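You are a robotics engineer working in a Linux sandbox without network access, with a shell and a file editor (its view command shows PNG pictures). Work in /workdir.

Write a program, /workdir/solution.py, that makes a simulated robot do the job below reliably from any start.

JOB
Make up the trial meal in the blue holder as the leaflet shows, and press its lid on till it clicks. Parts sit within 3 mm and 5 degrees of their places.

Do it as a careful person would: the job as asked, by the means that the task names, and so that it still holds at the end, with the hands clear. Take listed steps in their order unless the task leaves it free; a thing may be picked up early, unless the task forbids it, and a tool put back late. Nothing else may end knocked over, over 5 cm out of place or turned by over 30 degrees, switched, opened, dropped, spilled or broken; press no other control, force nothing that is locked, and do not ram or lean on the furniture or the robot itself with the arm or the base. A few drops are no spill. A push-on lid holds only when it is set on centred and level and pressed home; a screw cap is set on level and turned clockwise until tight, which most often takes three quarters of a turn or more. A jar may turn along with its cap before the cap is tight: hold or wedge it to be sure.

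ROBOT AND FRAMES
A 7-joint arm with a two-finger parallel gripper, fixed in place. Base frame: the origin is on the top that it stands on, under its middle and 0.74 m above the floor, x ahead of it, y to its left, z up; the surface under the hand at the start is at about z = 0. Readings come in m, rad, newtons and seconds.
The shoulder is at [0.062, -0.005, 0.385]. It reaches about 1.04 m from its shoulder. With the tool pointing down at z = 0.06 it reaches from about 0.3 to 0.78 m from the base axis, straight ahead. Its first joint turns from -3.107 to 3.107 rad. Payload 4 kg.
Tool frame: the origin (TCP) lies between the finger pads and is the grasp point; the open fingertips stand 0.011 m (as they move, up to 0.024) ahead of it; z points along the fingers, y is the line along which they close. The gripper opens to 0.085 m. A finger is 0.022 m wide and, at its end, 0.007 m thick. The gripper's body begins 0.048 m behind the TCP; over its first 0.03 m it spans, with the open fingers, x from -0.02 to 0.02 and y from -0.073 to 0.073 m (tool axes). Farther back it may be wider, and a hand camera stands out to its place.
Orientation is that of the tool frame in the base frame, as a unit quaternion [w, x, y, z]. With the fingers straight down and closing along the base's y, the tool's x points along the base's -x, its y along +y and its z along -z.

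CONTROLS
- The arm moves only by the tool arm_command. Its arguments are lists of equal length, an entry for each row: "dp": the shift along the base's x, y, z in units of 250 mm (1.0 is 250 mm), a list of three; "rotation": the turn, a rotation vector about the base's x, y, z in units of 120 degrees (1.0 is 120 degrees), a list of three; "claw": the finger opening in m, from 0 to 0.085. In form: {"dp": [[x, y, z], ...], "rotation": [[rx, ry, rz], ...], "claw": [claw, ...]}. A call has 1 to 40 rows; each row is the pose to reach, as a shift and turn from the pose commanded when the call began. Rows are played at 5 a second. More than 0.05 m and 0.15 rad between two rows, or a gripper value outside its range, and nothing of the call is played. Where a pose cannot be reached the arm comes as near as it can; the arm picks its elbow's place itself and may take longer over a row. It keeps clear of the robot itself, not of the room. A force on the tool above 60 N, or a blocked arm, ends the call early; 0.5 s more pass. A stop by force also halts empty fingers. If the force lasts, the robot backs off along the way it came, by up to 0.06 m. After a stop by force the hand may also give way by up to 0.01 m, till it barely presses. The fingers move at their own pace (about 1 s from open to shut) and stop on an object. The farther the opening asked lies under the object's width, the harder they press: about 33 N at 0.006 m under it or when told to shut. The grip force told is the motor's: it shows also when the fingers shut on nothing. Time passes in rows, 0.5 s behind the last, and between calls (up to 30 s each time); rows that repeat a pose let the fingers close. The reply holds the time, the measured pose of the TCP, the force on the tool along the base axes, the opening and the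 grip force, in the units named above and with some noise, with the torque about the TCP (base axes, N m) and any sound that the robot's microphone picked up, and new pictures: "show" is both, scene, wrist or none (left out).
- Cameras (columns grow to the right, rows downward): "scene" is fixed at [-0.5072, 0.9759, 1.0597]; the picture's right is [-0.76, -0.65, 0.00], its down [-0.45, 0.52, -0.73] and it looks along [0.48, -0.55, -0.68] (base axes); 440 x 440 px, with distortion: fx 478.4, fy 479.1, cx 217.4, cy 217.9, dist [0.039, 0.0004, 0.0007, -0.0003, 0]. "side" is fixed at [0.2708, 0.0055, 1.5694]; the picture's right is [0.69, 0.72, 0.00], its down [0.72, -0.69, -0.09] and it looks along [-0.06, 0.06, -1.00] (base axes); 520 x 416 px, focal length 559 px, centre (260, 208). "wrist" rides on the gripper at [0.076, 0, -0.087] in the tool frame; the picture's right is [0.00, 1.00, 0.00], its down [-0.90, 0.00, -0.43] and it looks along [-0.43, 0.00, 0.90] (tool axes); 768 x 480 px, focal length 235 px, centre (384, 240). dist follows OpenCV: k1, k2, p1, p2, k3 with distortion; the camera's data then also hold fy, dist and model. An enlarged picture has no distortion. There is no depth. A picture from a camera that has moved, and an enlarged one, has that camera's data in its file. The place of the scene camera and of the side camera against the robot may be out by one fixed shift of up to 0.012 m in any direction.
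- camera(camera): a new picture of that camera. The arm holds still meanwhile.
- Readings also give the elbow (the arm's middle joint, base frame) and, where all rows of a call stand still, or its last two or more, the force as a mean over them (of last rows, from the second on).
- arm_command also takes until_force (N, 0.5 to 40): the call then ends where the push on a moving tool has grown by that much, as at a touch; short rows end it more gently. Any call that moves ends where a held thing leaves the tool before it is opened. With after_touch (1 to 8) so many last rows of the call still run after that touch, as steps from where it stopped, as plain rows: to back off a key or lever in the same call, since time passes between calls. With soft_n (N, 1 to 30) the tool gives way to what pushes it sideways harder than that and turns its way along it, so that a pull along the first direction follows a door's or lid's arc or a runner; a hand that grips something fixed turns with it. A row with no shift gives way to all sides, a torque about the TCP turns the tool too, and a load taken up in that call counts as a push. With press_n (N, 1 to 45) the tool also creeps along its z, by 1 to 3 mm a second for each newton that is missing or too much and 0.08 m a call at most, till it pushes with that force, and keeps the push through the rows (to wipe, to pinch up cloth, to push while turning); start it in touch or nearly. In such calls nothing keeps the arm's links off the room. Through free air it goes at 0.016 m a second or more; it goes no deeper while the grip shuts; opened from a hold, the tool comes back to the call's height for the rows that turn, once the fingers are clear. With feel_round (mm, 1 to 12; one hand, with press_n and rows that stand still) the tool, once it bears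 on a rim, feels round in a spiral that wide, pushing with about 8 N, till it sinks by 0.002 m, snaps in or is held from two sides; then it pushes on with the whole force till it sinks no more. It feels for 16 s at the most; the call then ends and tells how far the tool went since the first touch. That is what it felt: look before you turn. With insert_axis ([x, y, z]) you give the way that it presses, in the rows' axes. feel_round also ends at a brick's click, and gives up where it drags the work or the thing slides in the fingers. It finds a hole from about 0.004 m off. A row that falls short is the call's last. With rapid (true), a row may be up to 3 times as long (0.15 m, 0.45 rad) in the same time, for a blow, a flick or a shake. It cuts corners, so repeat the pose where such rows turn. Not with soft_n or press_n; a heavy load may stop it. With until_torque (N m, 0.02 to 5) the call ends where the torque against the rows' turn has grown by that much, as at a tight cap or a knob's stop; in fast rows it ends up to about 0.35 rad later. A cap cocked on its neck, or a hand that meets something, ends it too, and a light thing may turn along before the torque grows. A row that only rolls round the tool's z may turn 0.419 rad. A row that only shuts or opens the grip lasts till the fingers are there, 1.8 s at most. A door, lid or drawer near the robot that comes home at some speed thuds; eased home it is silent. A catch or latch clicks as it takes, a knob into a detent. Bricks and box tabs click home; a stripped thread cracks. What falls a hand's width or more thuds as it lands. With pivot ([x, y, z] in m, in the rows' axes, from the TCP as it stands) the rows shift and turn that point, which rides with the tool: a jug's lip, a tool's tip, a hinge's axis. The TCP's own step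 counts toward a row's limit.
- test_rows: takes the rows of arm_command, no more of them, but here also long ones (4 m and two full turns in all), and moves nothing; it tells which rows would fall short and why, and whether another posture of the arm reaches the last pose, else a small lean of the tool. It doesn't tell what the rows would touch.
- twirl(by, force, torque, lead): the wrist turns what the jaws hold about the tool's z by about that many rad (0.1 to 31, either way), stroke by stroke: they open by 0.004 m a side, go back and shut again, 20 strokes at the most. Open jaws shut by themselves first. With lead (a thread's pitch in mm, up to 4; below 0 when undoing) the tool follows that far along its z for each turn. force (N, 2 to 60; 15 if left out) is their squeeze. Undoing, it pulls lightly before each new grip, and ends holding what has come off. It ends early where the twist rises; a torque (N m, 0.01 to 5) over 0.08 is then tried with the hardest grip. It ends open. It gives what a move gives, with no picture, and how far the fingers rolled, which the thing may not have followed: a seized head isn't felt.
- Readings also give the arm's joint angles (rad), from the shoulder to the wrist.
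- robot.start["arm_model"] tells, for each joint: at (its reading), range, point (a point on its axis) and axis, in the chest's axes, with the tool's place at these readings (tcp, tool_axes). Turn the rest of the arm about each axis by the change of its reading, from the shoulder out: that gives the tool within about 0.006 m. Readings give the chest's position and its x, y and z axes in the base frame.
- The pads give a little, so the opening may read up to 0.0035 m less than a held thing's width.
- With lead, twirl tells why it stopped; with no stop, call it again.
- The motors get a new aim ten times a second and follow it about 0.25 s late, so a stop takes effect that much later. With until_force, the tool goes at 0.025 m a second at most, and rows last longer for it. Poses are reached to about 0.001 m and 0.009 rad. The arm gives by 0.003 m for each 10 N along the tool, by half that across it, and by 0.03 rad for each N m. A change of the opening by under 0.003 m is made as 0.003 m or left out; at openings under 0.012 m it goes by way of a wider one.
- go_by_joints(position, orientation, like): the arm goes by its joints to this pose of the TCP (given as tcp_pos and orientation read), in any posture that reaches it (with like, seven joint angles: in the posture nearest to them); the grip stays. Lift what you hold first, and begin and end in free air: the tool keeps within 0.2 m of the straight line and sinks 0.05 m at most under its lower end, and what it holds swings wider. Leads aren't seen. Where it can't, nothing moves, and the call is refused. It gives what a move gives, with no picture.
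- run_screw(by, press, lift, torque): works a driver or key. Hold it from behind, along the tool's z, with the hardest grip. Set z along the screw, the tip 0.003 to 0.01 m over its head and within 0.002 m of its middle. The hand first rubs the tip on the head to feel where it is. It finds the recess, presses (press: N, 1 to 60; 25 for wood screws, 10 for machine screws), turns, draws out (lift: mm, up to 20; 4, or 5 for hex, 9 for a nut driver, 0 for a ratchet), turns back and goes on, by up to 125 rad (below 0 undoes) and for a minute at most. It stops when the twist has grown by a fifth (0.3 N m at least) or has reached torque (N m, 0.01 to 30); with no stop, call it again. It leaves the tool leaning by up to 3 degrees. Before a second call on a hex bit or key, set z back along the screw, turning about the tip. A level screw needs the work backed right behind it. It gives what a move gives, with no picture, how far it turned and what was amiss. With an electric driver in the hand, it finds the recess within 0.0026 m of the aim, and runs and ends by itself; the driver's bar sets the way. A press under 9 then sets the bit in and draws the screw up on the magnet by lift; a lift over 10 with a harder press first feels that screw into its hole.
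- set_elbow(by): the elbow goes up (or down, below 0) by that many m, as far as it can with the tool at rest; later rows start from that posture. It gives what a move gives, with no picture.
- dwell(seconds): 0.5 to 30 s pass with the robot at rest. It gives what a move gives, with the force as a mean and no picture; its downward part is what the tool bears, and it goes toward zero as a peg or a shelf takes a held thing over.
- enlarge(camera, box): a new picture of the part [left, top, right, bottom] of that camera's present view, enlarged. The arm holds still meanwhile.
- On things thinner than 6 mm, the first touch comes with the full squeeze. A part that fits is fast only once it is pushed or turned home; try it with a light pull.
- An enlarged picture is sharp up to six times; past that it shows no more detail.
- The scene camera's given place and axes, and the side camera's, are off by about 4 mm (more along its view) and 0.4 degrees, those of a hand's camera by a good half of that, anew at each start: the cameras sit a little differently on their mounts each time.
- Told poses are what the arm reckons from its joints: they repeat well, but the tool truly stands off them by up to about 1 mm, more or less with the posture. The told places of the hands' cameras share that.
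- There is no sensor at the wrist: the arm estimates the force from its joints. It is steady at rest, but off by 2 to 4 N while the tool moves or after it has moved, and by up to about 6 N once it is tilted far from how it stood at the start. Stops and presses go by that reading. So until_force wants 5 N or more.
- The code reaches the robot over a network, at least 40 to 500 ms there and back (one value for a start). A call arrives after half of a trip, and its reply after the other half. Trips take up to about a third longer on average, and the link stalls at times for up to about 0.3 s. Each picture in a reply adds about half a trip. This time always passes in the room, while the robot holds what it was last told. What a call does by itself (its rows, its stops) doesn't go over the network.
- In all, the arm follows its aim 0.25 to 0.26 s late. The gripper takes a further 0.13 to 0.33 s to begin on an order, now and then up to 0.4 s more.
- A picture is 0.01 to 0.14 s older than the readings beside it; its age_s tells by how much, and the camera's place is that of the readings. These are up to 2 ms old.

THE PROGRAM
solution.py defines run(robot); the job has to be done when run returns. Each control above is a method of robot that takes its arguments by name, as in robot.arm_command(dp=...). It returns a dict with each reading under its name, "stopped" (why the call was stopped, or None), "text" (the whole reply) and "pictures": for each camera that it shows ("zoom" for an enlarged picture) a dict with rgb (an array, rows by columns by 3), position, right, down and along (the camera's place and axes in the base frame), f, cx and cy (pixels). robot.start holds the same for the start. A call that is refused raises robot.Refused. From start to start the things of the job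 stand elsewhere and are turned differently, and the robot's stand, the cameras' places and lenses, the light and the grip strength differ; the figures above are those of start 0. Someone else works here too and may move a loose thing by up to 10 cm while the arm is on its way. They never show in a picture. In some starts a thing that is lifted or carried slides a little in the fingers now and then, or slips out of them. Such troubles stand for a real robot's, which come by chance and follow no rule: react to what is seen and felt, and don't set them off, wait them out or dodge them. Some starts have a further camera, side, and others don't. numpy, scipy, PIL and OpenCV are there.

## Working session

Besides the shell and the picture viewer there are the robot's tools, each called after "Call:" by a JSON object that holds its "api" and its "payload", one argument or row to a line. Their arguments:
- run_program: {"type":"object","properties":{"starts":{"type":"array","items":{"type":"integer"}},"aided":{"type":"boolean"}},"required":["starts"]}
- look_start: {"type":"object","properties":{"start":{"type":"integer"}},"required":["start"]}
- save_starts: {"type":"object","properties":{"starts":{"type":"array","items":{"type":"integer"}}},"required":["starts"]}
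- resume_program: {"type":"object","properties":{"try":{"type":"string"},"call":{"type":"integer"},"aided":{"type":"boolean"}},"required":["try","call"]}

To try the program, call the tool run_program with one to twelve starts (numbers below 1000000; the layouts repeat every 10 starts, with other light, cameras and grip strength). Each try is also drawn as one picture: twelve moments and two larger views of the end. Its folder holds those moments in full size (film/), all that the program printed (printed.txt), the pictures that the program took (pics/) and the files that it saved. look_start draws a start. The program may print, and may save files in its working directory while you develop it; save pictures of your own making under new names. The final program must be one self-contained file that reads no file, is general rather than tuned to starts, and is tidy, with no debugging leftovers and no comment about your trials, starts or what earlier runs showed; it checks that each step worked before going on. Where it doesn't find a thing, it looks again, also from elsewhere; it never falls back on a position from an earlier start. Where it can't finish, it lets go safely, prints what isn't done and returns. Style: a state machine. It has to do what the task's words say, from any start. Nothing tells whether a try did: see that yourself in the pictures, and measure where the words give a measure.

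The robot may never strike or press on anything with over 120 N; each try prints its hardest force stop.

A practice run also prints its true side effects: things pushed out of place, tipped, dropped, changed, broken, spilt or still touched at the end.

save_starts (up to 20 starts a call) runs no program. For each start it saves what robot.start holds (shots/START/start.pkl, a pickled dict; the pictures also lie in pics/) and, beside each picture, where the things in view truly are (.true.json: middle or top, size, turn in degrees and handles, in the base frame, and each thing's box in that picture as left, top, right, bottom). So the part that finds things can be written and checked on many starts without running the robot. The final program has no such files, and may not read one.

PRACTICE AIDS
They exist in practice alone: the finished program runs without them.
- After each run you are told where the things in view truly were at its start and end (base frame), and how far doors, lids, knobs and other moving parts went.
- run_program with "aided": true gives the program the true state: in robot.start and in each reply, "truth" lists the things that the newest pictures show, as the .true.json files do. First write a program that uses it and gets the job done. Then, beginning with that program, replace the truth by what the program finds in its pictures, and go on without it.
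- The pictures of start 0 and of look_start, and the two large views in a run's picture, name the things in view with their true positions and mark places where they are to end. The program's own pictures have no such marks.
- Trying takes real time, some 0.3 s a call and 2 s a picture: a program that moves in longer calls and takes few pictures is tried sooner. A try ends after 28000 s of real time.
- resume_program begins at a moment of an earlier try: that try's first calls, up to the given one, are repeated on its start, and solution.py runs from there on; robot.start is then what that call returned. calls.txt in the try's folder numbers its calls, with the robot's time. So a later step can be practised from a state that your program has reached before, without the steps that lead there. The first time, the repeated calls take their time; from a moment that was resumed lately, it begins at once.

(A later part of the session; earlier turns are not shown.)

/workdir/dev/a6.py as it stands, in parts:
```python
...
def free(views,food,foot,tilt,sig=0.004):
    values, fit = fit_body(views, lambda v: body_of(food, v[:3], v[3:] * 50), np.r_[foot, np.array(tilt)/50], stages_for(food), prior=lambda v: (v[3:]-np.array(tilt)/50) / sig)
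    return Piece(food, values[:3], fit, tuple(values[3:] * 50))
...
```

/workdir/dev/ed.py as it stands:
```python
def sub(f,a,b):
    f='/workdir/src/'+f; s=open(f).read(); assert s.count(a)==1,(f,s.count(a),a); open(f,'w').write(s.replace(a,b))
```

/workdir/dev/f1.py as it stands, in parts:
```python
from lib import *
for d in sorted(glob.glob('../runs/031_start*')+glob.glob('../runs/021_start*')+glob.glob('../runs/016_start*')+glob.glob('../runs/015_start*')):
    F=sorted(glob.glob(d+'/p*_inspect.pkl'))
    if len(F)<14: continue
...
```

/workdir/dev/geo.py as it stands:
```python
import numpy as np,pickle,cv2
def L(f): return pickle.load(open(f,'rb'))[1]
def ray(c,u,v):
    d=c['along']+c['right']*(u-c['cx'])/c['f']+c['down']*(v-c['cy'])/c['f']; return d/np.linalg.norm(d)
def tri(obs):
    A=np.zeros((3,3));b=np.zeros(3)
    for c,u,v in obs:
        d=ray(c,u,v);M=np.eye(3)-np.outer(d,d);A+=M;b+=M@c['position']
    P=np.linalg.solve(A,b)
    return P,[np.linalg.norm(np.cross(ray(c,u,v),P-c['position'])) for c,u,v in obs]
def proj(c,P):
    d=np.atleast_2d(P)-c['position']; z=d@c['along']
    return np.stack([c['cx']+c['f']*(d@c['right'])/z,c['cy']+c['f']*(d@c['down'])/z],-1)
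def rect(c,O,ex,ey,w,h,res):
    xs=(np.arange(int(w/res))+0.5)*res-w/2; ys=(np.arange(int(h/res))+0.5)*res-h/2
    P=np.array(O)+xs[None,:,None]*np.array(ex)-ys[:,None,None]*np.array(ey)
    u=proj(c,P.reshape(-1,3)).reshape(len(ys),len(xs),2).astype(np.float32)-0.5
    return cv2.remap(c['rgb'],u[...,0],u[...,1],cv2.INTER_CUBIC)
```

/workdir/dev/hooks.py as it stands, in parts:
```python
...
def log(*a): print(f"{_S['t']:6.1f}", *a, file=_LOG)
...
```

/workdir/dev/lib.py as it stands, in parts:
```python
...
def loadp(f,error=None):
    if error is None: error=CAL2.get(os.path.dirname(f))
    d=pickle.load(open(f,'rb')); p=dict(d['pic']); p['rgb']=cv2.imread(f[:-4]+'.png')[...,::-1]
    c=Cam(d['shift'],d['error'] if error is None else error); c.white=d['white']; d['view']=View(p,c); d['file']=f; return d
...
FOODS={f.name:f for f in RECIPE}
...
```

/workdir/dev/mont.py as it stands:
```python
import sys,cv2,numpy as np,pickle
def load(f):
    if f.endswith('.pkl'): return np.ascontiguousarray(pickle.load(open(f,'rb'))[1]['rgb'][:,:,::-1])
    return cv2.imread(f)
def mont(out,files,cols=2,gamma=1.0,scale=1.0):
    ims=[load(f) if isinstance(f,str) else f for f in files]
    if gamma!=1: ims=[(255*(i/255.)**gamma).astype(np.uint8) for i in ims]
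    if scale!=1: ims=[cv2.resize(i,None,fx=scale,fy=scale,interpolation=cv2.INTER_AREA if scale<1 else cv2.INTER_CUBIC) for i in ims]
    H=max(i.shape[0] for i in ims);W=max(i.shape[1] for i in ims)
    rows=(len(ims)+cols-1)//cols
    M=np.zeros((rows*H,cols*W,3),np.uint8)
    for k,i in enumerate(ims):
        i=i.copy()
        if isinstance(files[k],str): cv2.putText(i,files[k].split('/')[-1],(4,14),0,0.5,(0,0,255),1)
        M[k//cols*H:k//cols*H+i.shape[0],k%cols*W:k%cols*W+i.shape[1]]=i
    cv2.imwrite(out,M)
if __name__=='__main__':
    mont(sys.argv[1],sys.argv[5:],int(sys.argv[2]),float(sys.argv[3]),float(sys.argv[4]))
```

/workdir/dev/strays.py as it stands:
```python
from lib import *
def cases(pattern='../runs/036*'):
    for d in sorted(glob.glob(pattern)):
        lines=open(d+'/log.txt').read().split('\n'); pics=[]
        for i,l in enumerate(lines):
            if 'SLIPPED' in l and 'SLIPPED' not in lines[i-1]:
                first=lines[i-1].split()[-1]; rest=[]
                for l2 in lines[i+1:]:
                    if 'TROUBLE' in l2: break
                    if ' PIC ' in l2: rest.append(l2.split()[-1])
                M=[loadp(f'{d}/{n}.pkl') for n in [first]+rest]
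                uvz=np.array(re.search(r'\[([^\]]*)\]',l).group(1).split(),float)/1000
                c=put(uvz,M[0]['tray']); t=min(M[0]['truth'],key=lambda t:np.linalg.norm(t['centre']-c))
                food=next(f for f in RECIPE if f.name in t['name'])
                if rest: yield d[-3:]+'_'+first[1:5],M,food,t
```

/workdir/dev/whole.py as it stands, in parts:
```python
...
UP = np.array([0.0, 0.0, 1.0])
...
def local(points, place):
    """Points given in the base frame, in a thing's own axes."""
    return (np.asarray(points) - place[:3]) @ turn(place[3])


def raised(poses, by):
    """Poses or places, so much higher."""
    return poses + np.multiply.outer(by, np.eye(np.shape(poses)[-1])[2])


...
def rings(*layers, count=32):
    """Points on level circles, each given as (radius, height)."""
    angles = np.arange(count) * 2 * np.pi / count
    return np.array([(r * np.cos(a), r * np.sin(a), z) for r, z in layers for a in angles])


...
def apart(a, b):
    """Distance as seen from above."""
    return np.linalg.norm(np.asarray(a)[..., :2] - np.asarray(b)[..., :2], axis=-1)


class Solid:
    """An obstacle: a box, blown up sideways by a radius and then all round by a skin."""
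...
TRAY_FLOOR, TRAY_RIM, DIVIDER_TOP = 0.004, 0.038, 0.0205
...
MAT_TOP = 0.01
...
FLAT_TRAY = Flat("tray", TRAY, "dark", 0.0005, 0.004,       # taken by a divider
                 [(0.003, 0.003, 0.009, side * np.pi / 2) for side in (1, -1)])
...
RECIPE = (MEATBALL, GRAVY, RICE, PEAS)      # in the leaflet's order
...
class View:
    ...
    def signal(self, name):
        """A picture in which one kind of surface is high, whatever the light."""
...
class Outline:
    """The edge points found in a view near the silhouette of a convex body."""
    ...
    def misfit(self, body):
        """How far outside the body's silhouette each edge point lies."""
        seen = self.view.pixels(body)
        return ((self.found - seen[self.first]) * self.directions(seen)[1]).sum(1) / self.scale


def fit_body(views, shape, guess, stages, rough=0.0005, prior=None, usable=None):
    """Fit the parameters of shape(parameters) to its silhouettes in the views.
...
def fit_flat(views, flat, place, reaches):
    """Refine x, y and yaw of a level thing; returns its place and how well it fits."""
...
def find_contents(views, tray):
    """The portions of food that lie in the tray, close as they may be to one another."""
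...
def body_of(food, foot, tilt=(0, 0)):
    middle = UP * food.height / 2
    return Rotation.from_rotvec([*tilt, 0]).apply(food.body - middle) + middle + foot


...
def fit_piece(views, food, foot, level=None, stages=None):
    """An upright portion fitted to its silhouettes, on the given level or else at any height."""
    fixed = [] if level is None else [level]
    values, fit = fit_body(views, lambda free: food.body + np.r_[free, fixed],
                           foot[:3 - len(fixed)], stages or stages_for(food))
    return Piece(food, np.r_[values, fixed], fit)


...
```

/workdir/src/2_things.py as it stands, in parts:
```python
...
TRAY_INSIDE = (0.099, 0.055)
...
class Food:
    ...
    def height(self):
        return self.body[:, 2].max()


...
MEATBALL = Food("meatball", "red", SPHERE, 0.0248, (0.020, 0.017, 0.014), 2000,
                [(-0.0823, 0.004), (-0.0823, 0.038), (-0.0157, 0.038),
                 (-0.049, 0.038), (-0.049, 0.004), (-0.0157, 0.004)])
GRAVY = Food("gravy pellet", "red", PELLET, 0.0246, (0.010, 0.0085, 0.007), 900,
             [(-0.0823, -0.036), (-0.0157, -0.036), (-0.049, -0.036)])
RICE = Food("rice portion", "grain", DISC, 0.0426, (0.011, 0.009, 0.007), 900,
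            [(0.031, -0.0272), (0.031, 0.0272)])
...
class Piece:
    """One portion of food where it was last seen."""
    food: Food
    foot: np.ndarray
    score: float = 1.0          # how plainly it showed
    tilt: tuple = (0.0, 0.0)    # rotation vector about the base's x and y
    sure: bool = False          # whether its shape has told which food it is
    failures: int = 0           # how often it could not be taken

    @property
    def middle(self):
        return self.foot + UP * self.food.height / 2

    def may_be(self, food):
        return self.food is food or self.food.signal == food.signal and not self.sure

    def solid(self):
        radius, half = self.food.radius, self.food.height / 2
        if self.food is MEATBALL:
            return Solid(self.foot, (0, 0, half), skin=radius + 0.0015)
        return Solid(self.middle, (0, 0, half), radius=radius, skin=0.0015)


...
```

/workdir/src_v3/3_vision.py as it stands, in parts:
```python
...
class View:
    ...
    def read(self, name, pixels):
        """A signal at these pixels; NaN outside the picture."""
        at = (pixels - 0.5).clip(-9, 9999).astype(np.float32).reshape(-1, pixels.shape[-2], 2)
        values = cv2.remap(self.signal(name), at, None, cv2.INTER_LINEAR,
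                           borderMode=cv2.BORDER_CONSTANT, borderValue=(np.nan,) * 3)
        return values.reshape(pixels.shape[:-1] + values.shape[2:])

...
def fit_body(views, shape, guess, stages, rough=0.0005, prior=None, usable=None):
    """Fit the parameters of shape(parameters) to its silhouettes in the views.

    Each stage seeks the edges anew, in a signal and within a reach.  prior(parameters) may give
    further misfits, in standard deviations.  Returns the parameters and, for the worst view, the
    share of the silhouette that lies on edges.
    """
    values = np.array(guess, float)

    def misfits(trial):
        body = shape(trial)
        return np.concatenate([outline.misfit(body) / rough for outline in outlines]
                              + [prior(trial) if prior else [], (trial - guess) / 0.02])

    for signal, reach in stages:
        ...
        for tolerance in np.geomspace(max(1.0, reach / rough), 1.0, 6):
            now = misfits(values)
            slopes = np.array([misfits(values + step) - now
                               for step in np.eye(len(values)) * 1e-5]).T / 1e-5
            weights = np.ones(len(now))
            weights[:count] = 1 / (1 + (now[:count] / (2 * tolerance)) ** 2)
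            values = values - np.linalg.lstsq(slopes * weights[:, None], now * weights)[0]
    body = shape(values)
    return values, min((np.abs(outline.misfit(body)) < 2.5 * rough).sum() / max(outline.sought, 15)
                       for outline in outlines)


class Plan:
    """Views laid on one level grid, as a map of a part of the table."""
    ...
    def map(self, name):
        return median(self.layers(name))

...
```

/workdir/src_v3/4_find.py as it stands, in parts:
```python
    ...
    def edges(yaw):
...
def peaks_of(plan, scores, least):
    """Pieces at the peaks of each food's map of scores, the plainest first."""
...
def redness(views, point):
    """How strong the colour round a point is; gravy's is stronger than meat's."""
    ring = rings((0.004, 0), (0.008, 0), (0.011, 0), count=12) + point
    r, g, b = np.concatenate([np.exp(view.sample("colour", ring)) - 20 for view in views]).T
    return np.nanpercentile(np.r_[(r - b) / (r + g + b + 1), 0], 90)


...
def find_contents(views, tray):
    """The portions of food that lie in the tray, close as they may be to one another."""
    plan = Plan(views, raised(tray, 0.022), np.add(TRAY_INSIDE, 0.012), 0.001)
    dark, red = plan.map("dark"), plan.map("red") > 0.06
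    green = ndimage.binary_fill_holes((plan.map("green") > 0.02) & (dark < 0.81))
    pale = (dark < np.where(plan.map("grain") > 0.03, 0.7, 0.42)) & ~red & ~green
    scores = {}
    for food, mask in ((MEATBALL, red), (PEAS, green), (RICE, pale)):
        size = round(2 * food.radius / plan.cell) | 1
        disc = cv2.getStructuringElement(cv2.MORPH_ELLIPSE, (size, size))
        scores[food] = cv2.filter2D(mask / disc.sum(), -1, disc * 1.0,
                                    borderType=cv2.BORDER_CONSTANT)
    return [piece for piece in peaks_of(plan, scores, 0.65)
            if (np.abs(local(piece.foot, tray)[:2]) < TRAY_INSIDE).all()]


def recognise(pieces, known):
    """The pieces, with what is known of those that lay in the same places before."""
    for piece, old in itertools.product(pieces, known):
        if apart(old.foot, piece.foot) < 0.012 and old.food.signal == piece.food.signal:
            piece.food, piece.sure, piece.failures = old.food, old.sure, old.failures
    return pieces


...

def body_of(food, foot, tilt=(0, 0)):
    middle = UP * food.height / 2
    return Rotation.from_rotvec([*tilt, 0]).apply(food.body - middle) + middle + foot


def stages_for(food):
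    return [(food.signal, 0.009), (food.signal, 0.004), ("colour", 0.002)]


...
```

```bash
cd /workdir/dev; cat > f7.py <<'E'
from strays import *
def shares(views,body,rough=0.0005):
    out=[]
    for v in views:
        o=Outline(v,body,'colour',0.002); out.append((np.abs(o.misfit(body))<2.5*rough).sum()/max(o.sought,15))
    return np.array(out)
def search(views,food,on,stages):
    eye=views[0].eye; res=[]
    for z in np.array([0.026,0.04,0.054]):
        mid=eye+(on-eye)*(eye[2]-z)/(eye[2]-on[2]); foot=mid-UP*food.height/2
        for tilt in np.r_[[[0,0]],rings((0.7,0),count=6)[:,:2],rings((1.57,0),count=8)[:4,:2]]/50:
            values,fit=fit_body(views,lambda free:body_of(food,free[:3],free[3:]*50),np.r_[foot,tilt],stages,prior=lambda free:(free[3:]-tilt)/0.004)
            res.append((shares(views,body_of(food,values[:3],values[3:]*50)).mean(),fit,values))
    return sorted(res,key=lambda r:-r[0])
if __name__=='__main__':
  ims=[]
  for i,(name,M,food,t) in enumerate(cases()):
    if i%2!=int(sys.argv[1]): continue
    v=M[0]['view']; tray=M[0]['tray']; c=np.array(t['centre'])
    on=v.eye+(c-v.eye)*(v.eye[2]-tray[2]-0.022)/(v.eye[2]-c[2])+np.r_[np.random.default_rng(i).normal(0,0.002,2),0]
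    views=[m['view'] for m in M]; out=''
    for stages in ([(food.signal,0.009),(food.signal,0.004),('colour',0.002)],[('colour',0.007),('colour',0.004),('colour',0.002)]):
        t0=time.time(); R=search(views,food,on,stages); s,fit,val=R[0]; e=(val[:3]+UP*food.height/2-c)*1000; tl=np.degrees(np.hypot(*val[3:])*50)
        good=sum(np.linalg.norm(r[2][:3]-val[:3])<0.002 for r in R); second=next((r[0] for r in R if np.linalg.norm(r[2][:3]-val[:3])>0.004),0)
        out+=f' | {s:.2f} {fit:.2f} 2nd {second:.2f} n{good:2d} e {e.round(0)} tilt {tl:.0f} {time.time()-t0:.0f}s'
    print(name,food.name[:5],len(views),'tilt',t['tilt'],out,flush=True)
E
export OMP_NUM_THREADS=1; python3 f7.py 0 > /tmp/o1 2>&1 & sleep 2; python3 f7.py 1 > /tmp/o2 2>&1; wait; sort /tmp/o1 /tmp/o2
```

```text
100_0399 pea p 5 tilt 90  | 0.86 0.80 2nd 0.69 n14 e [ 0.  1. -1.] tilt 90 7s | 0.85 0.69 2nd 0.71 n 6 e [-0.  1. -1.] tilt 93 4s
100_0451 pea p 5 tilt 12  | 0.86 0.78 2nd 0.00 n29 e [ 0.  0. -1.] tilt 9 9s | 0.85 0.76 2nd 0.74 n21 e [ 0.  0. -1.] tilt 8 3s
100_0503 pea p 5 tilt 0  | 0.82 0.79 2nd 0.58 n21 e [ 0.  0. -1.] tilt 0 9s | 0.82 0.78 2nd 0.69 n11 e [ 0.  0. -1.] tilt 0 4s
101_0427 rice  5 tilt 9  | 0.66 0.60 2nd 0.64 n 1 e [  8.  -3. -14.] tilt 89 11s | 0.99 0.94 2nd 0.64 n13 e [-0. -1.  0.] tilt 9 3s
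101_0641 pea p 5 tilt 135  | 0.86 0.78 2nd 0.68 n16 e [ 1. -0.  0.] tilt 46 8s | 0.86 0.77 2nd 0.72 n10 e [ 1. -0.  0.] tilt 46 4s
101_0880 pea p 5 tilt 54  | 0.83 0.70 2nd 0.67 n22 e [ 1. -1.  0.] tilt 117 6s | 0.80 0.68 2nd 0.72 n15 e [ 1. -1. -1.] tilt 57 3s
102_0293 gravy 5 tilt 12  | 0.95 0.83 2nd 0.68 n20 e [1. 1. 0.] tilt 13 9s | 0.96 0.89 2nd 0.68 n20 e [1. 1. 0.] tilt 11 3s
102_0348 rice  5 tilt 90  | 0.78 0.54 2nd 0.61 n 4 e [ 0. -1. -0.] tilt 87 14s | 0.97 0.92 2nd 0.61 n10 e [ 0.  0. -1.] tilt 90 3s
102_0839 pea p 5 tilt 17  | 0.83 0.80 2nd 0.00 n28 e [0. 1. 0.] tilt 21 8s | 0.81 0.71 2nd 0.68 n17 e [-0.  1.  0.] tilt 23 2s
103_0408 gravy 5 tilt 0  | 0.88 0.80 2nd 0.67 n15 e [-1. -0. -1.] tilt 0 7s | 0.76 0.67 2nd 0.66 n 3 e [-0. -2.  0.] tilt 13 2s
103_0501 rice  5 tilt 55  | 0.85 0.75 2nd 0.64 n 7 e [ 0. -0. -1.] tilt 54 12s | 0.89 0.76 2nd 0.61 n12 e [ 0. -0. -1.] tilt 56 3s
104_0397 gravy 5 tilt 46  | 0.97 0.85 2nd 0.69 n24 e [ 0.  0. -0.] tilt 48 6s | 0.97 0.96 2nd 0.77 n22 e [ 0.  0. -0.] tilt 48 2s
104_0478 rice  5 tilt 16  | 0.86 0.68 2nd 0.64 n 7 e [0. 1. 1.] tilt 16 9s | 0.97 0.83 2nd 0.60 n26 e [0. 1. 0.] tilt 16 3s
104_0589 rice  5 tilt 42  | 0.64 0.59 2nd 0.64 n 1 e [  2. -13.  -2.] tilt 30 10s | 0.97 0.93 2nd 0.65 n 8 e [ 0. -1. -0.] tilt 43 3s
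105_0237 gravy 5 tilt 94  | 0.98 0.95 2nd 0.68 n15 e [-0. -0. -0.] tilt 93 7s | 0.98 0.95 2nd 0.68 n 7 e [-0. -1. -0.] tilt 93 3s
105_0431 rice  5 tilt 15  | 0.99 0.97 2nd 0.60 n15 e [-0. -0.  0.] tilt 16 10s | 0.99 0.89 2nd 0.69 n22 e [-0. -0.  0.] tilt 15 2s
105_0501 pea p 5 tilt 47  | 0.85 0.79 2nd 0.00 n33 e [ 0.  0. -0.] tilt 52 6s | 0.85 0.80 2nd 0.73 n21 e [ 0.  0. -0.] tilt 52 2s
106_0270 gravy 5 tilt 94  | 0.95 0.82 2nd 0.66 n14 e [-1. -0.  0.] tilt 94 6s | 0.93 0.83 2nd 0.72 n 7 e [-0. -0.  0.] tilt 92 3s
106_0326 gravy 5 tilt 94  | 0.92 0.87 2nd 0.70 n24 e [1. 0. 0.] tilt 85 6s | 0.92 0.86 2nd 0.64 n 7 e [1. 0. 0.] tilt 86 3s
106_0431 gravy 5 tilt 94  | 0.91 0.80 2nd 0.56 n22 e [ 0. -1. -0.] tilt 86 7s | 0.91 0.78 2nd 0.67 n 7 e [ 0. -1. -0.] tilt 85 2s
```

```bash
cd /workdir/dev; cat > f8.py <<'E'
from lib import *
S={f.name:[] for f in RECIPE}
for d in sorted(glob.glob('../runs/031_start*')+glob.glob('../runs/021_start4[2567]')+glob.glob('../runs/036*')):
    F=sorted(glob.glob(d+'/p*_inspect.pkl'))
    for f in F[3::5]:
        m=loadp(f); v=m['view']; tray,fit=fit_flat([v],FLAT_TRAY,m['tray'],(0.005,0.002))
        T=[t for t in m['truth'] if any(fd.name in t['name'] for fd in RECIPE) and apart(t['centre'],tray)<0.115]
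        if any(t['tilt']>5 and 'ball' not in t['name'] or t['centre'][2]>0.03 for t in T): continue
        for p in find_contents([v],tray):
            t=min(T,key=lambda t:apart(t['centre'],p.foot)); food=next(fd for fd in RECIPE if fd.name in t['name'])
            S[food.name].append(fit_piece([v],food,p.foot,tray[2]+TRAY_FLOOR,[(food.signal.replace('grain','light'),0.005),('colour',0.0025)]).score)
for k,s in S.items(): print(k,len(s),np.percentile(s,[0,2,5,10,25,50,75]))
E
python3 f8.py
```

```text
meatball 349 [0.658 0.717 0.745 0.783 0.825 0.875 0.917]
gravy pellet 92 [0.592 0.641 0.717 0.734 0.783 0.821 0.858]
rice portion 35 [0.742 0.759 0.807 0.865 0.921 0.975 0.992]
pea portion 22 [0.567 0.588 0.617 0.626 0.669 0.717 0.767]
```

```bash
cd /workdir/dev; python3 - <<'E'
from ed import sub
# ---- things
sub('2_things.py','''    failures: int = 0           # how often it could not be taken

    @property
    def middle(self):
        return self.foot + UP * self.food.height / 2

    def may_be(self, food):
        return self.food is food or self.food.signal == food.signal and not self.sure

    def solid(self):
        radius, half = self.food.radius, self.food.height / 2
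        if self.food is MEATBALL:
            return Solid(self.foot, (0, 0, half), skin=radius + 0.0015)
        return Solid(self.middle, (0, 0, half), radius=radius, skin=0.0015)
''','''    attempts: int = 0           # how often it has been shoved, or could not be taken

    @property
    def middle(self):
        return self.foot + UP * self.food.height / 2

    @property
    def axes(self):
        return Rotation.from_rotvec([*self.tilt, 0]).as_matrix()

    @property
    def body(self):
        return (self.food.body - UP * self.food.height / 2) @ self.axes.T + self.middle

    @property
    def top(self):
        body = self.body
        return body[body[:, 2] > body[:, 2].max() - 0.0003].mean(0)

    def may_be(self, food):
        return self.food is food or self.food.signal == food.signal and not self.sure

    def solid(self):
        radius, half = self.food.radius, self.food.height / 2
        if self.food is MEATBALL:
            return Solid(self.foot, (0, 0, half), skin=radius + 0.0015)
        return Solid(self.middle, (0, 0, half), self.axes, radius, 0.0015)
''')
sub('2_things.py','''    """One portion of food where it was last seen."""''','''    """One portion of food where it was last seen; a tilt turns it about its middle."""''')
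sub('2_things.py','''    sure: bool = False          # whether its shape has told which food it is
''','''    sure: bool = False          # whether a close look has told what it is
''')
# ---- vision: pooled share
sub('3_vision.py','''    further misfits, in standard deviations.  Returns the parameters and, for the worst view, the
    share of the silhouette that lies on edges.
''','''    further misfits, in standard deviations.  Returns the parameters and the share of the
    silhouettes that lies on edges.
''')
sub('3_vision.py','''    return values, min((np.abs(outline.misfit(body)) < 2.5 * rough).sum() / max(outline.sought, 15)
                       for outline in outlines)
''','''    return values, np.mean([(np.abs(outline.misfit(body)) < 2.5 * rough).sum()
                            / max(outline.sought, 15) for outline in outlines])
''')
# ---- find
s=open('/workdir/src/4_find.py').read()
i=s.index('def body_of(')
s=s[:i]+'''def stages_for(signal):
    return [(signal, 0.009), (signal, 0.004), ("colour", 0.002)]


def plainest(pieces):
    return max(pieces, key=lambda piece: piece.score)


def fit_piece(views, food, foot, stages, level=None):
    """An upright portion fitted to its silhouettes, on the given level or else at any height."""
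    fixed = [] if level is None else [level]
    values, fit = fit_body(views, lambda free: food.body + np.r_[free, fixed],
                           foot[:3 - len(fixed)], stages)
    return Piece(food, np.r_[values, fixed], fit)


def fit_tilted(views, food, foot, stages, tilt):
    """The same for a portion that lies askew, with about this tilt."""
    def piece_at(values, score=1.0):
        return Piece(food, values[:3], score, tuple(values[3:] * 50))

    return piece_at(*fit_body(views, lambda free: piece_at(free).body, np.r_[foot, tilt / 50],
                              stages, prior=lambda free: (50 * free[3:] - tilt) / 0.2))


def fit_askew(views, food, feet, stages):
    """The best fit of a portion that may lie in any way; only a pellet has a top and a bottom."""
    tilts = np.r_[rings((0.6, 0), count=6), rings((np.pi / 2, 0), count=8)[:4]][:, :2]
    piece = plainest(fit_tilted(views, food, foot, stages, tilt)
                     for foot, tilt in itertools.product(feet, tilts))
    angle = np.hypot(*piece.tilt)
    other = fit_tilted(views, food, piece.foot, stages[-1:],
                       np.multiply(piece.tilt, 1 - np.pi / angle))
    if food is GRAVY:
        return plainest([piece, other])
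    return other if angle > np.pi / 2 else piece


def locate(views, food, feet, levels, stages):
    """How a portion lies: upright on one of the levels, unless it clearly does not."""
    free = plainest(fit_piece(views, food, foot, stages) for foot in feet)
    level = min(levels, key=lambda z: abs(z - free.foot[2]))
    standing = fit_piece(views, food, free.foot, stages, level)
    askew = free if food is MEATBALL else fit_askew(views, food, feet, stages)
    if askew.score < standing.score + 0.12 and abs(level - free.foot[2]) < 0.005:
        return standing
    return askew if np.hypot(*askew.tilt) > 0.15 else replace(askew, tilt=(0.0, 0.0))


def identify(views, piece, feet, levels, stages):
    """What a portion is, by its shape and colour, and how it lies."""
    def merit(fit):
        brown = 0.06 + 3 * (0.36 - redness(views, fit.middle))
        return fit.score + brown * (fit.food is MEATBALL)

    return max((locate(views, food, feet, levels, stages) for food in RECIPE if piece.may_be(food)),
               key=merit)
'''
open('/workdir/src/4_find.py','w').write(s)
sub('4_find.py','''piece.food, piece.sure, piece.failures = old.food, old.sure, old.failures''','''piece.food, piece.sure, piece.attempts = old.food, old.sure, old.attempts''')
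sub('4_find.py','''    """The portions of food that lie in the tray, close as they may be to one another."""
    plan = Plan(views, raised(tray, 0.022), np.add(TRAY_INSIDE, 0.012), 0.001)
    dark, red = plan.map("dark"), plan.map("red") > 0.06
    green = ndimage.binary_fill_holes((plan.map("green") > 0.02) & (dark < 0.81))
    pale = (dark < np.where(plan.map("grain") > 0.03, 0.7, 0.42)) & ~red & ~green
''','''    """The portions of food that lie in or on the tray, close as they may be to one another."""
    def within(points, margin):
        return (np.abs(local(points, tray)[..., :2]) < np.add(TRAY_INSIDE, margin)).all(-1)

    plan = Plan(views, raised(tray, 0.022), np.add(TRAY_INSIDE, 0.035), 0.001)
    dark, red = plan.map("dark"), plan.map("red") > 0.06
    green = ndimage.binary_fill_holes((plan.map("green") > 0.02) & (dark < 0.81))
    limit = np.where(plan.map("grain") > 0.03, 0.7, 0.42 * within(plan.points, 0.012))
    pale = (dark < limit) & ~red & ~green & ~(plan.map("blue") > 0.06)
''')
sub('4_find.py','''    return [piece for piece in peaks_of(plan, scores, 0.65)
            if (np.abs(local(piece.foot, tray)[:2]) < TRAY_INSIDE).all()]
''','''    scores[RICE] *= 1.15    # on its edge, it covers less than the others do
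    return [piece for piece in peaks_of(plan, scores, 0.65) if within(piece.foot, 0.016)]
''')
E
cat > f9.py <<'E'
from lib import *
# detection in all inspect pictures: extra and missing pieces
n=0
for i,d in enumerate(sorted(glob.glob('../runs/031_start*')+glob.glob('../runs/021_start*')+glob.glob('../runs/036*')+glob.glob('../runs/01[56]_start*'))):
    if i%2!=int(sys.argv[1]): continue
    F=sorted(glob.glob(d+'/p*_inspect.pkl'))
    for f in F[0::4]:
        m=loadp(f); v=m['view']
        if m['tray'] is None: continue
        tray,fit=fit_flat([v],FLAT_TRAY,m['tray'],(0.005,0.002))
        if fit<0.5: continue
        T=[t for t in m['truth'] if any(fd.name in t['name'] for fd in RECIPE) and (np.abs(local(np.array(t['centre']),tray)[:2])<[0.11,0.066]).all()]
        P=find_contents([v],tray); n+=1
        on=lambda t:v.eye+(np.array(t['centre'])-v.eye)*(v.eye[2]-0.03)/(v.eye[2]-t['centre'][2])
        sig=lambda t:next(fd.signal for fd in RECIPE if fd.name in t['name'])
        extra=[(p.food.name[:4],local(p.foot,tray)[:2].round(3).tolist(),round(float(p.score),2)) for p in P if not any(apart(on(t),p.foot)<0.01 and sig(t)==p.food.signal for t in T)]
        miss=[(t['name'][-8:],t['tilt'],t['centre'][2]) for t in T if not any(apart(on(t),p.foot)<0.01 and sig(t)==p.food.signal for p in P) and not any(apart(o['centre'],t['centre'])<0.036 and o['centre'][2]>t['centre'][2]+0.006 for o in T)]
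        if extra or miss: print(f[-30:],'extra',extra,'miss',miss)
print(n)
E
export OMP_NUM_THREADS=1; python3 f9.py 0 > /tmp/o1 2>&1 & sleep 2; python3 f9.py 1 > /tmp/o2 2>&1; wait; sort /tmp/o1 /tmp/o2 | cut -c1-220 | tail -50
```

```text
/021_start47/p0226_inspect.pkl extra [] miss [('y pellet', 15, 0.203)]
036_start101/p0566_inspect.pkl extra [('grav', [-0.038, -0.034], 0.8)] miss []
036_start101/p0624_inspect.pkl extra [('grav', [-0.038, -0.035], 0.81)] miss []
101
90
```

```bash
cd /workdir/dev; cat > f10.py <<'E'
from lib import *
import whole as W
# table measure: first look + hover
n=0; rows=[]
for i,d in enumerate(sorted(glob.glob('../runs/031_start*')+glob.glob('../runs/036*')+glob.glob('../runs/021_start4[2567]'))):
    if i%2!=int(sys.argv[1]): continue
    L_=open(d+'/log.txt').read().split('STATE ')
    for blk in L_:
        if not blk.startswith('fetch_food'): continue
        pics=re.findall(r'PIC (p\d+_fetch_food)',blk)
        if len(pics)<2: continue
        M=[loadp(f'{d}/{p}.pkl') for p in (pics[0],pics[1])]; m=M[1]; food=FOODS[m['food']]
        T=[t for t in m['truth'] if any(fd.name in t['name'] and fd.signal==food.signal for fd in RECIPE)]
        if not T: continue
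        t=min(T,key=lambda t:apart(t['centre'],m['foot']))
        if apart(t['centre'],m['foot'])>0.015 or apart(t['centre'],m['holder'])<0.1: continue
        true=next(fd for fd in RECIPE if fd.name in t['name']); views=[x['view'] for x in M]; st=stages_for(food.signal); foot=m['foot']
        t0=time.time(); out={}
        for fd in RECIPE:
            if fd.signal!=food.signal: continue
            free=fit_piece(views,fd,foot,st); level=min([0,MAT_TOP],key=lambda z:abs(z-free.foot[2])); stand=fit_piece(views,fd,free.foot,st,level)
            ask=free if fd is MEATBALL else fit_askew(views,fd,[foot],st)
            out[fd.name]=dict(free=(free.foot,free.score),stand=(stand.foot,stand.score),ask=(ask.foot,ask.score,ask.tilt),red=redness(views,stand.middle))
        rows.append((d[-3:]+pics[1][:5],true.name,t,out,time.time()-t0))
pickle.dump(rows,open(f'f10_{sys.argv[1]}.pkl','wb'))
E
export OMP_NUM_THREADS=1; python3 f10.py 0 > /tmp/o1 2>&1 & sleep 2; python3 f10.py 1 > /tmp/o2 2>&1; wait; cat /tmp/o1 /tmp/o2 | tail
cat > f11.py <<'E'
from lib import *
R=sum((pickle.load(open(f'f10_{k}.pkl','rb')) for k in (0,1)),[]); print(len(R),'time',np.mean([r[4] for r in R]))
gain={}; mer={'meatball':[],'gravy pellet':[]}
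for name,true,t,out,_ in R:
    o=out[true]; f=FOODS[true]; g=o['ask'][1]-o['stand'][1]; tl=np.degrees(np.hypot(*o['ask'][2])); dz=o['free'][0][2]-o['stand'][0][2]
    if true!='meatball' and t['tilt']>5 or g>0.08 or abs(dz)>0.004: print(name,true,'true tilt',t['tilt'],f"stand {o['stand'][1]:.2f} askew {o['ask'][1]:.2f} tilt {tl:.0f} dz {1000*dz:.1f}",'err',((o['ask'][0]+UP*f.height/2-t['centre'])*1000).round(0))
    else: gain.setdefault(true,[]).append((g,o['stand'][1],apart(o['stand'][0],t['centre'])*1000))
    if true in mer:
        def sc(o): return o['stand'][1] if o['ask'][1]<o['stand'][1]+0.12 and abs(o['free'][0][2]-o['stand'][0][2])<0.005 else o['ask'][1]
        b,p=out['meatball'],out['gravy pellet']; mer[true].append((sc(b)-sc(p),3*(0.36-b['red']),sc(b)-sc(p)+3*(0.36-b['red'])))
for k,v in gain.items(): print(k,len(v),'gain/score/err pct',np.percentile(v,[0,5,50,95,100],axis=0).T.round(2).tolist())
for k,v in mer.items(): print(k,'shape/colour/sum',np.percentile(v,[0,5,50,95,100],axis=0).T.round(2).tolist())
E
python3 f11.py
```

```text
279 time 0.4814207374408681
t42p0215 gravy pellet true tilt 0 stand 0.86 askew 0.97 tilt 178 dz -0.2 err [-0.  1. -6.]
t46p0294 gravy pellet true tilt 0 stand 0.85 askew 0.98 tilt 179 dz -1.2 err [-0.  0. -6.]
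t46p0405 rice portion true tilt 0 stand 0.64 askew 0.82 tilt 10 dz -3.4 err [-2. -1. -5.]
t52p0226 gravy pellet true tilt 0 stand 0.87 askew 0.98 tilt 4 dz 0.3 err [ 0.  0. -1.]
t52p0265 gravy pellet true tilt 0 stand 0.86 askew 0.98 tilt 179 dz -0.6 err [ 1.  0. -5.]
t54p0190 gravy pellet true tilt 0 stand 0.90 askew 0.99 tilt 178 dz -0.1 err [ 0.  0. -6.]
t58p0316 gravy pellet true tilt 0 stand 0.90 askew 0.99 tilt 3 dz 0.2 err [-0. -0. -0.]
101p0341 gravy pellet true tilt 0 stand 0.84 askew 0.97 tilt 170 dz -0.2 err [-1.  1. -6.]
101p0628 pea portion true tilt 180 stand 0.92 askew 0.91 tilt 7 dz -0.6 err [ 1. -1.  0.]
103p0543 pea portion true tilt 26 stand 0.77 askew 0.87 tilt 26 dz 2.6 err [ 1.  0. -1.]
105p0346 gravy pellet true tilt 151 stand 0.60 askew 0.98 tilt 29 dz -2.6 err [1. 1. 4.]
105p0362 gravy pellet true tilt 180 stand 0.76 askew 0.82 tilt 168 dz 4.0 err [-1. -0. -2.]
105p0376 gravy pellet true tilt 180 stand 0.65 askew 0.85 tilt 9 dz 3.9 err [-0.  0.  2.]
105p0400 gravy pellet true tilt 180 stand 0.69 askew 0.88 tilt 178 dz 4.4 err [ 0. -0. -2.]
t45p0253 gravy pellet true tilt 0 stand 0.85 askew 0.99 tilt 179 dz -1.0 err [ 0. -0. -5.]
t47p0189 gravy pellet true tilt 0 stand 0.91 askew 0.99 tilt 8 dz -0.2 err [ 1.  1. -2.]
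t53p0223 gravy pellet true tilt 0 stand 0.85 askew 0.99 tilt 179 dz 0.4 err [ 1.  0. -4.]
t53p0335 pea portion true tilt 26 stand 0.65 askew 0.91 tilt 30 dz 4.9 err [ 1.  0. -1.]
t55p0190 gravy pellet true tilt 0 stand 0.85 askew 1.00 tilt 178 dz -0.5 err [ 0. -0. -5.]
100p0353 rice portion true tilt 23 stand 0.73 askew 0.96 tilt 23 dz -1.6 err [ 1.  0. -1.]
104p0388 gravy pellet true tilt 0 stand 0.90 askew 0.99 tilt 178 dz 0.3 err [ 0.  1. -5.]
106p0256 gravy pellet true tilt 0 stand 0.84 askew 0.97 tilt 180 dz -0.7 err [ 1.  1. -6.]
106p0521 rice portion true tilt 180 stand 0.89 askew 0.85 tilt 8 dz -0.8 err [0. 0. 1.]
meatball 113 gain/score/err pct [[-0.04, -0.01, 0.0, 0.04, 0.05], [0.85, 0.88, 0.96, 1.0, 1.0], [0.06, 0.17, 0.66, 1.61, 2.63]]
gravy pellet 53 gain/score/err pct [[-0.02, -0.0, 0.01, 0.08, 0.08], [0.9, 0.91, 0.97, 1.0, 1.0], [0.03, 0.16, 0.54, 1.02, 1.22]]
rice portion 39 gain/score/err pct [[-0.12, -0.12, -0.03, 0.01, 0.03], [0.88, 0.9, 0.96, 1.0, 1.0], [0.13, 0.22, 0.41, 1.21, 1.26]]
pea portion 51 gain/score/err pct [[-0.09, -0.01, 0.02, 0.05, 0.06], [0.83, 0.85, 0.89, 0.93, 0.94], [0.2, 0.3, 0.76, 1.3, 1.47]]
meatball shape/colour/sum [[-0.05, -0.01, 0.07, 0.18, 0.25], [0.05, 0.08, 0.13, 0.18, 0.21], [0.07, 0.09, 0.2, 0.33, 0.36]]
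gravy pellet shape/colour/sum [[-0.27, -0.26, -0.13, -0.0, 0.09], [-0.34, -0.25, -0.16, -0.05, -0.0], [-0.49, -0.41, -0.29, -0.17, -0.09]]
```

```bash
cd /workdir/dev; python3 - <<'E'
from ed import sub
s=open('/workdir/src/4_find.py').read()
i=s.index('def stages_for(')
s=s[:i]+'''def stages_for(signal):
    return [(signal, 0.009), (signal, 0.004), ("colour", 0.002)]


def fit_piece(views, piece, stages, free=2):
    """A piece fitted to its silhouettes: in x and y (2), also in z (3), or also in its tilt (5)."""
    guess = np.r_[piece.foot, np.divide(piece.tilt, 50)]

    def piece_at(values, score=1.0):
        values = np.r_[values, guess[free:]]
        return Piece(piece.food, values[:3], score, values[3:] * 50)

    return piece_at(*fit_body(views, lambda values: piece_at(values).body, guess[:free], stages,
                              prior=lambda values: (values[3:] - guess[3:free]) / 0.004))


def locate(views, food, feet, levels, stages):
    """How a portion lies near one of the feet: flat on one of the levels, unless clearly not."""
    def best(feet, tilts, free):
        return max((fit_piece(views, Piece(food, foot, tilt=tilt), stages, free)
                    for foot in feet for tilt in tilts), key=lambda fit: fit.score)

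    def either_way(tilt):
        """Both ways up for a pellet; the other portions are alike at top and bottom."""
        angle = np.hypot(*tilt)
        ways = [tilt, tilt * (1 - np.pi / angle) if angle else np.array([np.pi, 0])]
        return ways if food is GRAVY else [ways[int(angle > np.pi / 2)]]

    loose = best(feet, [np.zeros(2)], 3)
    flat = best([np.r_[loose.foot[:2], z] for z in levels], either_way(loose.tilt), 2)
    if food is not MEATBALL:
        askew = best(feet, np.r_[rings((0.6, 0), count=6), rings((1.5, 0), count=8)[:4]][:, :2], 5)
        askew = best([askew.foot], either_way(askew.tilt), 5)
        loose = askew if abs(askew.axes[2, 2]) < 0.985 else loose
    return loose if loose.score > flat.score + 0.09 else flat


def identify(views, piece, feet, levels, stages):
    """What a piece is, by its shape and colour, and how it lies."""
    def merit(fit):
        return fit.score + 3 * (0.36 - redness(views, fit.middle)) * (fit.food is MEATBALL)

    return max((locate(views, food, feet, levels, stages) for food in RECIPE if piece.may_be(food)),
               key=merit)
'''
open('/workdir/src/4_find.py','w').write(s)
E
cat > f10.py <<'E'
from strays import *
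err={}
def show(tag,t,p,force=False):
    true=next(fd for fd in RECIPE if fd.name in t['name']); tl=np.degrees(np.hypot(*p.tilt)); e=(p.middle-t['centre'])*1000
    tt=0 if true is MEATBALL else t['tilt'] if true is GRAVY else min(t['tilt'],180-t['tilt'])
    if force or p.food is not true or abs(tl-tt)>3 or np.linalg.norm(e)>3 or p.score<0.7: print(tag,true.name[:5],'tilt',t['tilt'],'z',t['centre'][2],'->',p.food.name[:5],f'tilt {tl:.0f} score {p.score:.2f}',e.round(0),'WRONG' if p.food is not true or abs(tl-tt)>15 or np.linalg.norm(e)>4 else '',flush=True)
    else: err.setdefault(tag[0]+true.name,[]).append((np.hypot(*e[:2]),p.score))
if __name__=='__main__':
  for i,d in enumerate(sorted(glob.glob('../runs/031_start*')+glob.glob('../runs/036*')+glob.glob('../runs/021_start4[2567]'))):
    if i%2!=int(sys.argv[1]) or 'T' not in sys.argv[2]: continue
    for blk in open(d+'/log.txt').read().split('STATE '):
        pics=re.findall(r'PIC (p\d+_fetch_food)',blk)
        if len(pics)<2: continue
        M=[loadp(f'{d}/{p}.pkl') for p in (pics[0],pics[1])]; m=M[1]; food=FOODS[m['food']]
        T=[t for t in m['truth'] if any(fd.name in t['name'] and fd.signal==food.signal for fd in RECIPE)]
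        if not T: continue
        t=min(T,key=lambda t:apart(t['centre'],m['foot']))
        if apart(t['centre'],m['foot'])>0.015 or apart(t['centre'],m['holder'])<0.1: continue
        show('T'+d[-3:]+pics[1][:5],t,identify([x['view'] for x in M],Piece(food,m['foot']),[m['foot']],[0,MAT_TOP],stages_for(food.signal)))
  for i,(name,M,food,t0) in enumerate(cases()):
    if i%2!=int(sys.argv[1]) or 'S' not in sys.argv[2]: continue
    views=[m['view'] for m in M]; v=views[0]; tray=M[0]['tray']; floor=tray[2]+TRAY_FLOOR
    for p in find_contents([v],tray):
        if apart(p.foot,t0['centre'])>0.036: continue
        sig=p.food.signal.replace('grain','light'); p.foot[2]=floor
        p=fit_piece([v],p,[(sig,0.005),('colour',0.0025)])
        feet=[p.foot+(v.eye-p.middle)*h/(v.eye[2]-p.middle[2]) for h in (0.002,0.016,0.03)]
        f=identify(views,p,feet,[floor],stages_for(sig))
        t=min([t for t in M[0]['truth'] if any(fd.name in t['name'] and fd.signal==p.food.signal for fd in RECIPE)],key=lambda t:np.linalg.norm(t['centre']-f.middle))
        show('S'+name+('*' if t is t0 else ' '),t,f,t is t0)
  for k,v in err.items(): print(k,len(v),np.percentile(v,[0,50,100],axis=0).T.round(2).tolist())
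E
export OMP_NUM_THREADS=1; python3 f10.py 0 TS > /tmp/o1 2>&1 & sleep 2; python3 f10.py 1 TS > /tmp/o2 2>&1; wait; sort /tmp/o1 /tmp/o2
```

```text
S100_0399* pea p tilt 90 z 0.028 -> pea p tilt 90 score 0.85 [ 0.  0. -1.] 
S100_0451* pea p tilt 12 z 0.05 -> pea p tilt 11 score 0.85 [ 0.  0. -1.] 
S100_0503* pea p tilt 0 z 0.057 -> pea p tilt 0 score 0.83 [ 0.  0. -1.] 
S101_0427* rice  tilt 9 z 0.056 -> rice  tilt 0 score 0.83 [-0. -1. -0.] 
S101_0641* pea p tilt 135 z 0.059 -> pea p tilt 46 score 0.85 [ 1. -0.  0.] 
S101_0880* pea p tilt 54 z 0.047 -> pea p tilt 58 score 0.81 [ 1. -1. -0.] 
S102_0293* gravy tilt 12 z 0.054 -> gravy tilt 164 score 0.97 [ 2.  1. -3.] WRONG
S102_0348* rice  tilt 90 z 0.035 -> rice  tilt 89 score 0.97 [ 0.  1. -1.] 
S102_0839* pea p tilt 17 z 0.046 -> pea p tilt 18 score 0.86 [ 0.  1. -0.] 
S103_0408* gravy tilt 0 z 0.022 -> gravy tilt 0 score 0.87 [-1. -0. -1.] 
S103_0501* rice  tilt 55 z 0.043 -> rice  tilt 56 score 0.89 [ 0. -0. -1.] 
S104_0397* gravy tilt 46 z 0.045 -> gravy tilt 48 score 0.98 [ 0.  0. -0.] 
S104_0478* rice  tilt 16 z 0.048 -> rice  tilt 16 score 0.97 [0. 1. 0.] 
S104_0589* rice  tilt 42 z 0.035 -> rice  tilt 43 score 0.97 [ 0. -1. -0.] 
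S105_0237* gravy tilt 94 z 0.026 -> gravy tilt 93 score 0.98 [-0. -0. -0.] 
S105_0431  gravy tilt 0 z 0.022 -> gravy tilt 0 score 0.70 [-1. -0. -1.] 
S105_0431* rice  tilt 15 z 0.048 -> rice  tilt 15 score 0.99 [-0. -0.  0.] 
S105_0501* pea p tilt 47 z 0.046 -> pea p tilt 52 score 0.85 [ 0.  0. -0.] 
S106_0270* gravy tilt 94 z 0.026 -> gravy tilt 94 score 0.94 [-1. -0.  0.] 
S106_0326* gravy tilt 94 z 0.026 -> gravy tilt 93 score 0.98 [ 0. -0.  0.] 
S106_0431* gravy tilt 94 z 0.026 -> gravy tilt 94 score 0.94 [-0. -0. -0.] 
Smeatball 3 [[0.66, 1.65, 1.71], [0.74, 0.78, 0.84]]
Smeatball 7 [[0.39, 0.61, 1.6], [0.71, 0.79, 0.89]]
Srice portion 1 [[0.29, 0.29, 0.29], [0.81, 0.81, 0.81]]
Srice portion 1 [[0.51, 0.51, 0.51], [0.74, 0.74, 0.74]]
T103p0543 pea p tilt 26 z 0.016 -> pea p tilt 22 score 0.87 [ 1.  1. -1.] 
T105p0346 gravy tilt 151 z 0.014 -> gravy tilt 154 score 0.96 [-1. -0. -1.] 
Tgravy pellet 32 [[0.03, 0.68, 1.22], [0.84, 0.95, 1.0]]
Tgravy pellet 36 [[0.1, 0.49, 1.12], [0.84, 0.96, 1.0]]
Tmeatball 56 [[0.08, 0.63, 1.69], [0.86, 0.98, 1.0]]
Tmeatball 57 [[0.06, 0.78, 2.63], [0.85, 0.96, 1.0]]
Tpea portion 25 [[0.2, 0.75, 1.33], [0.83, 0.89, 0.93]]
Tpea portion 27 [[0.2, 0.98, 1.47], [0.85, 0.89, 0.94]]
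Trice portion 19 [[0.13, 0.41, 1.26], [0.89, 0.95, 1.0]]
Trice portion 22 [[0.17, 0.45, 1.24], [0.88, 0.96, 1.0]]
Tt46p0294 gravy tilt 0 z 0.02 -> gravy tilt 180 score 0.87 [ -0.   0. -10.] WRONG
Tt46p0405 rice  tilt 0 z 0.012 -> rice  tilt 0 score 0.64 [-1.  0.  0.] 
Tt53p0335 pea p tilt 26 z 0.016 -> pea p tilt 31 score 0.90 [ 1.  0. -0.] 
```

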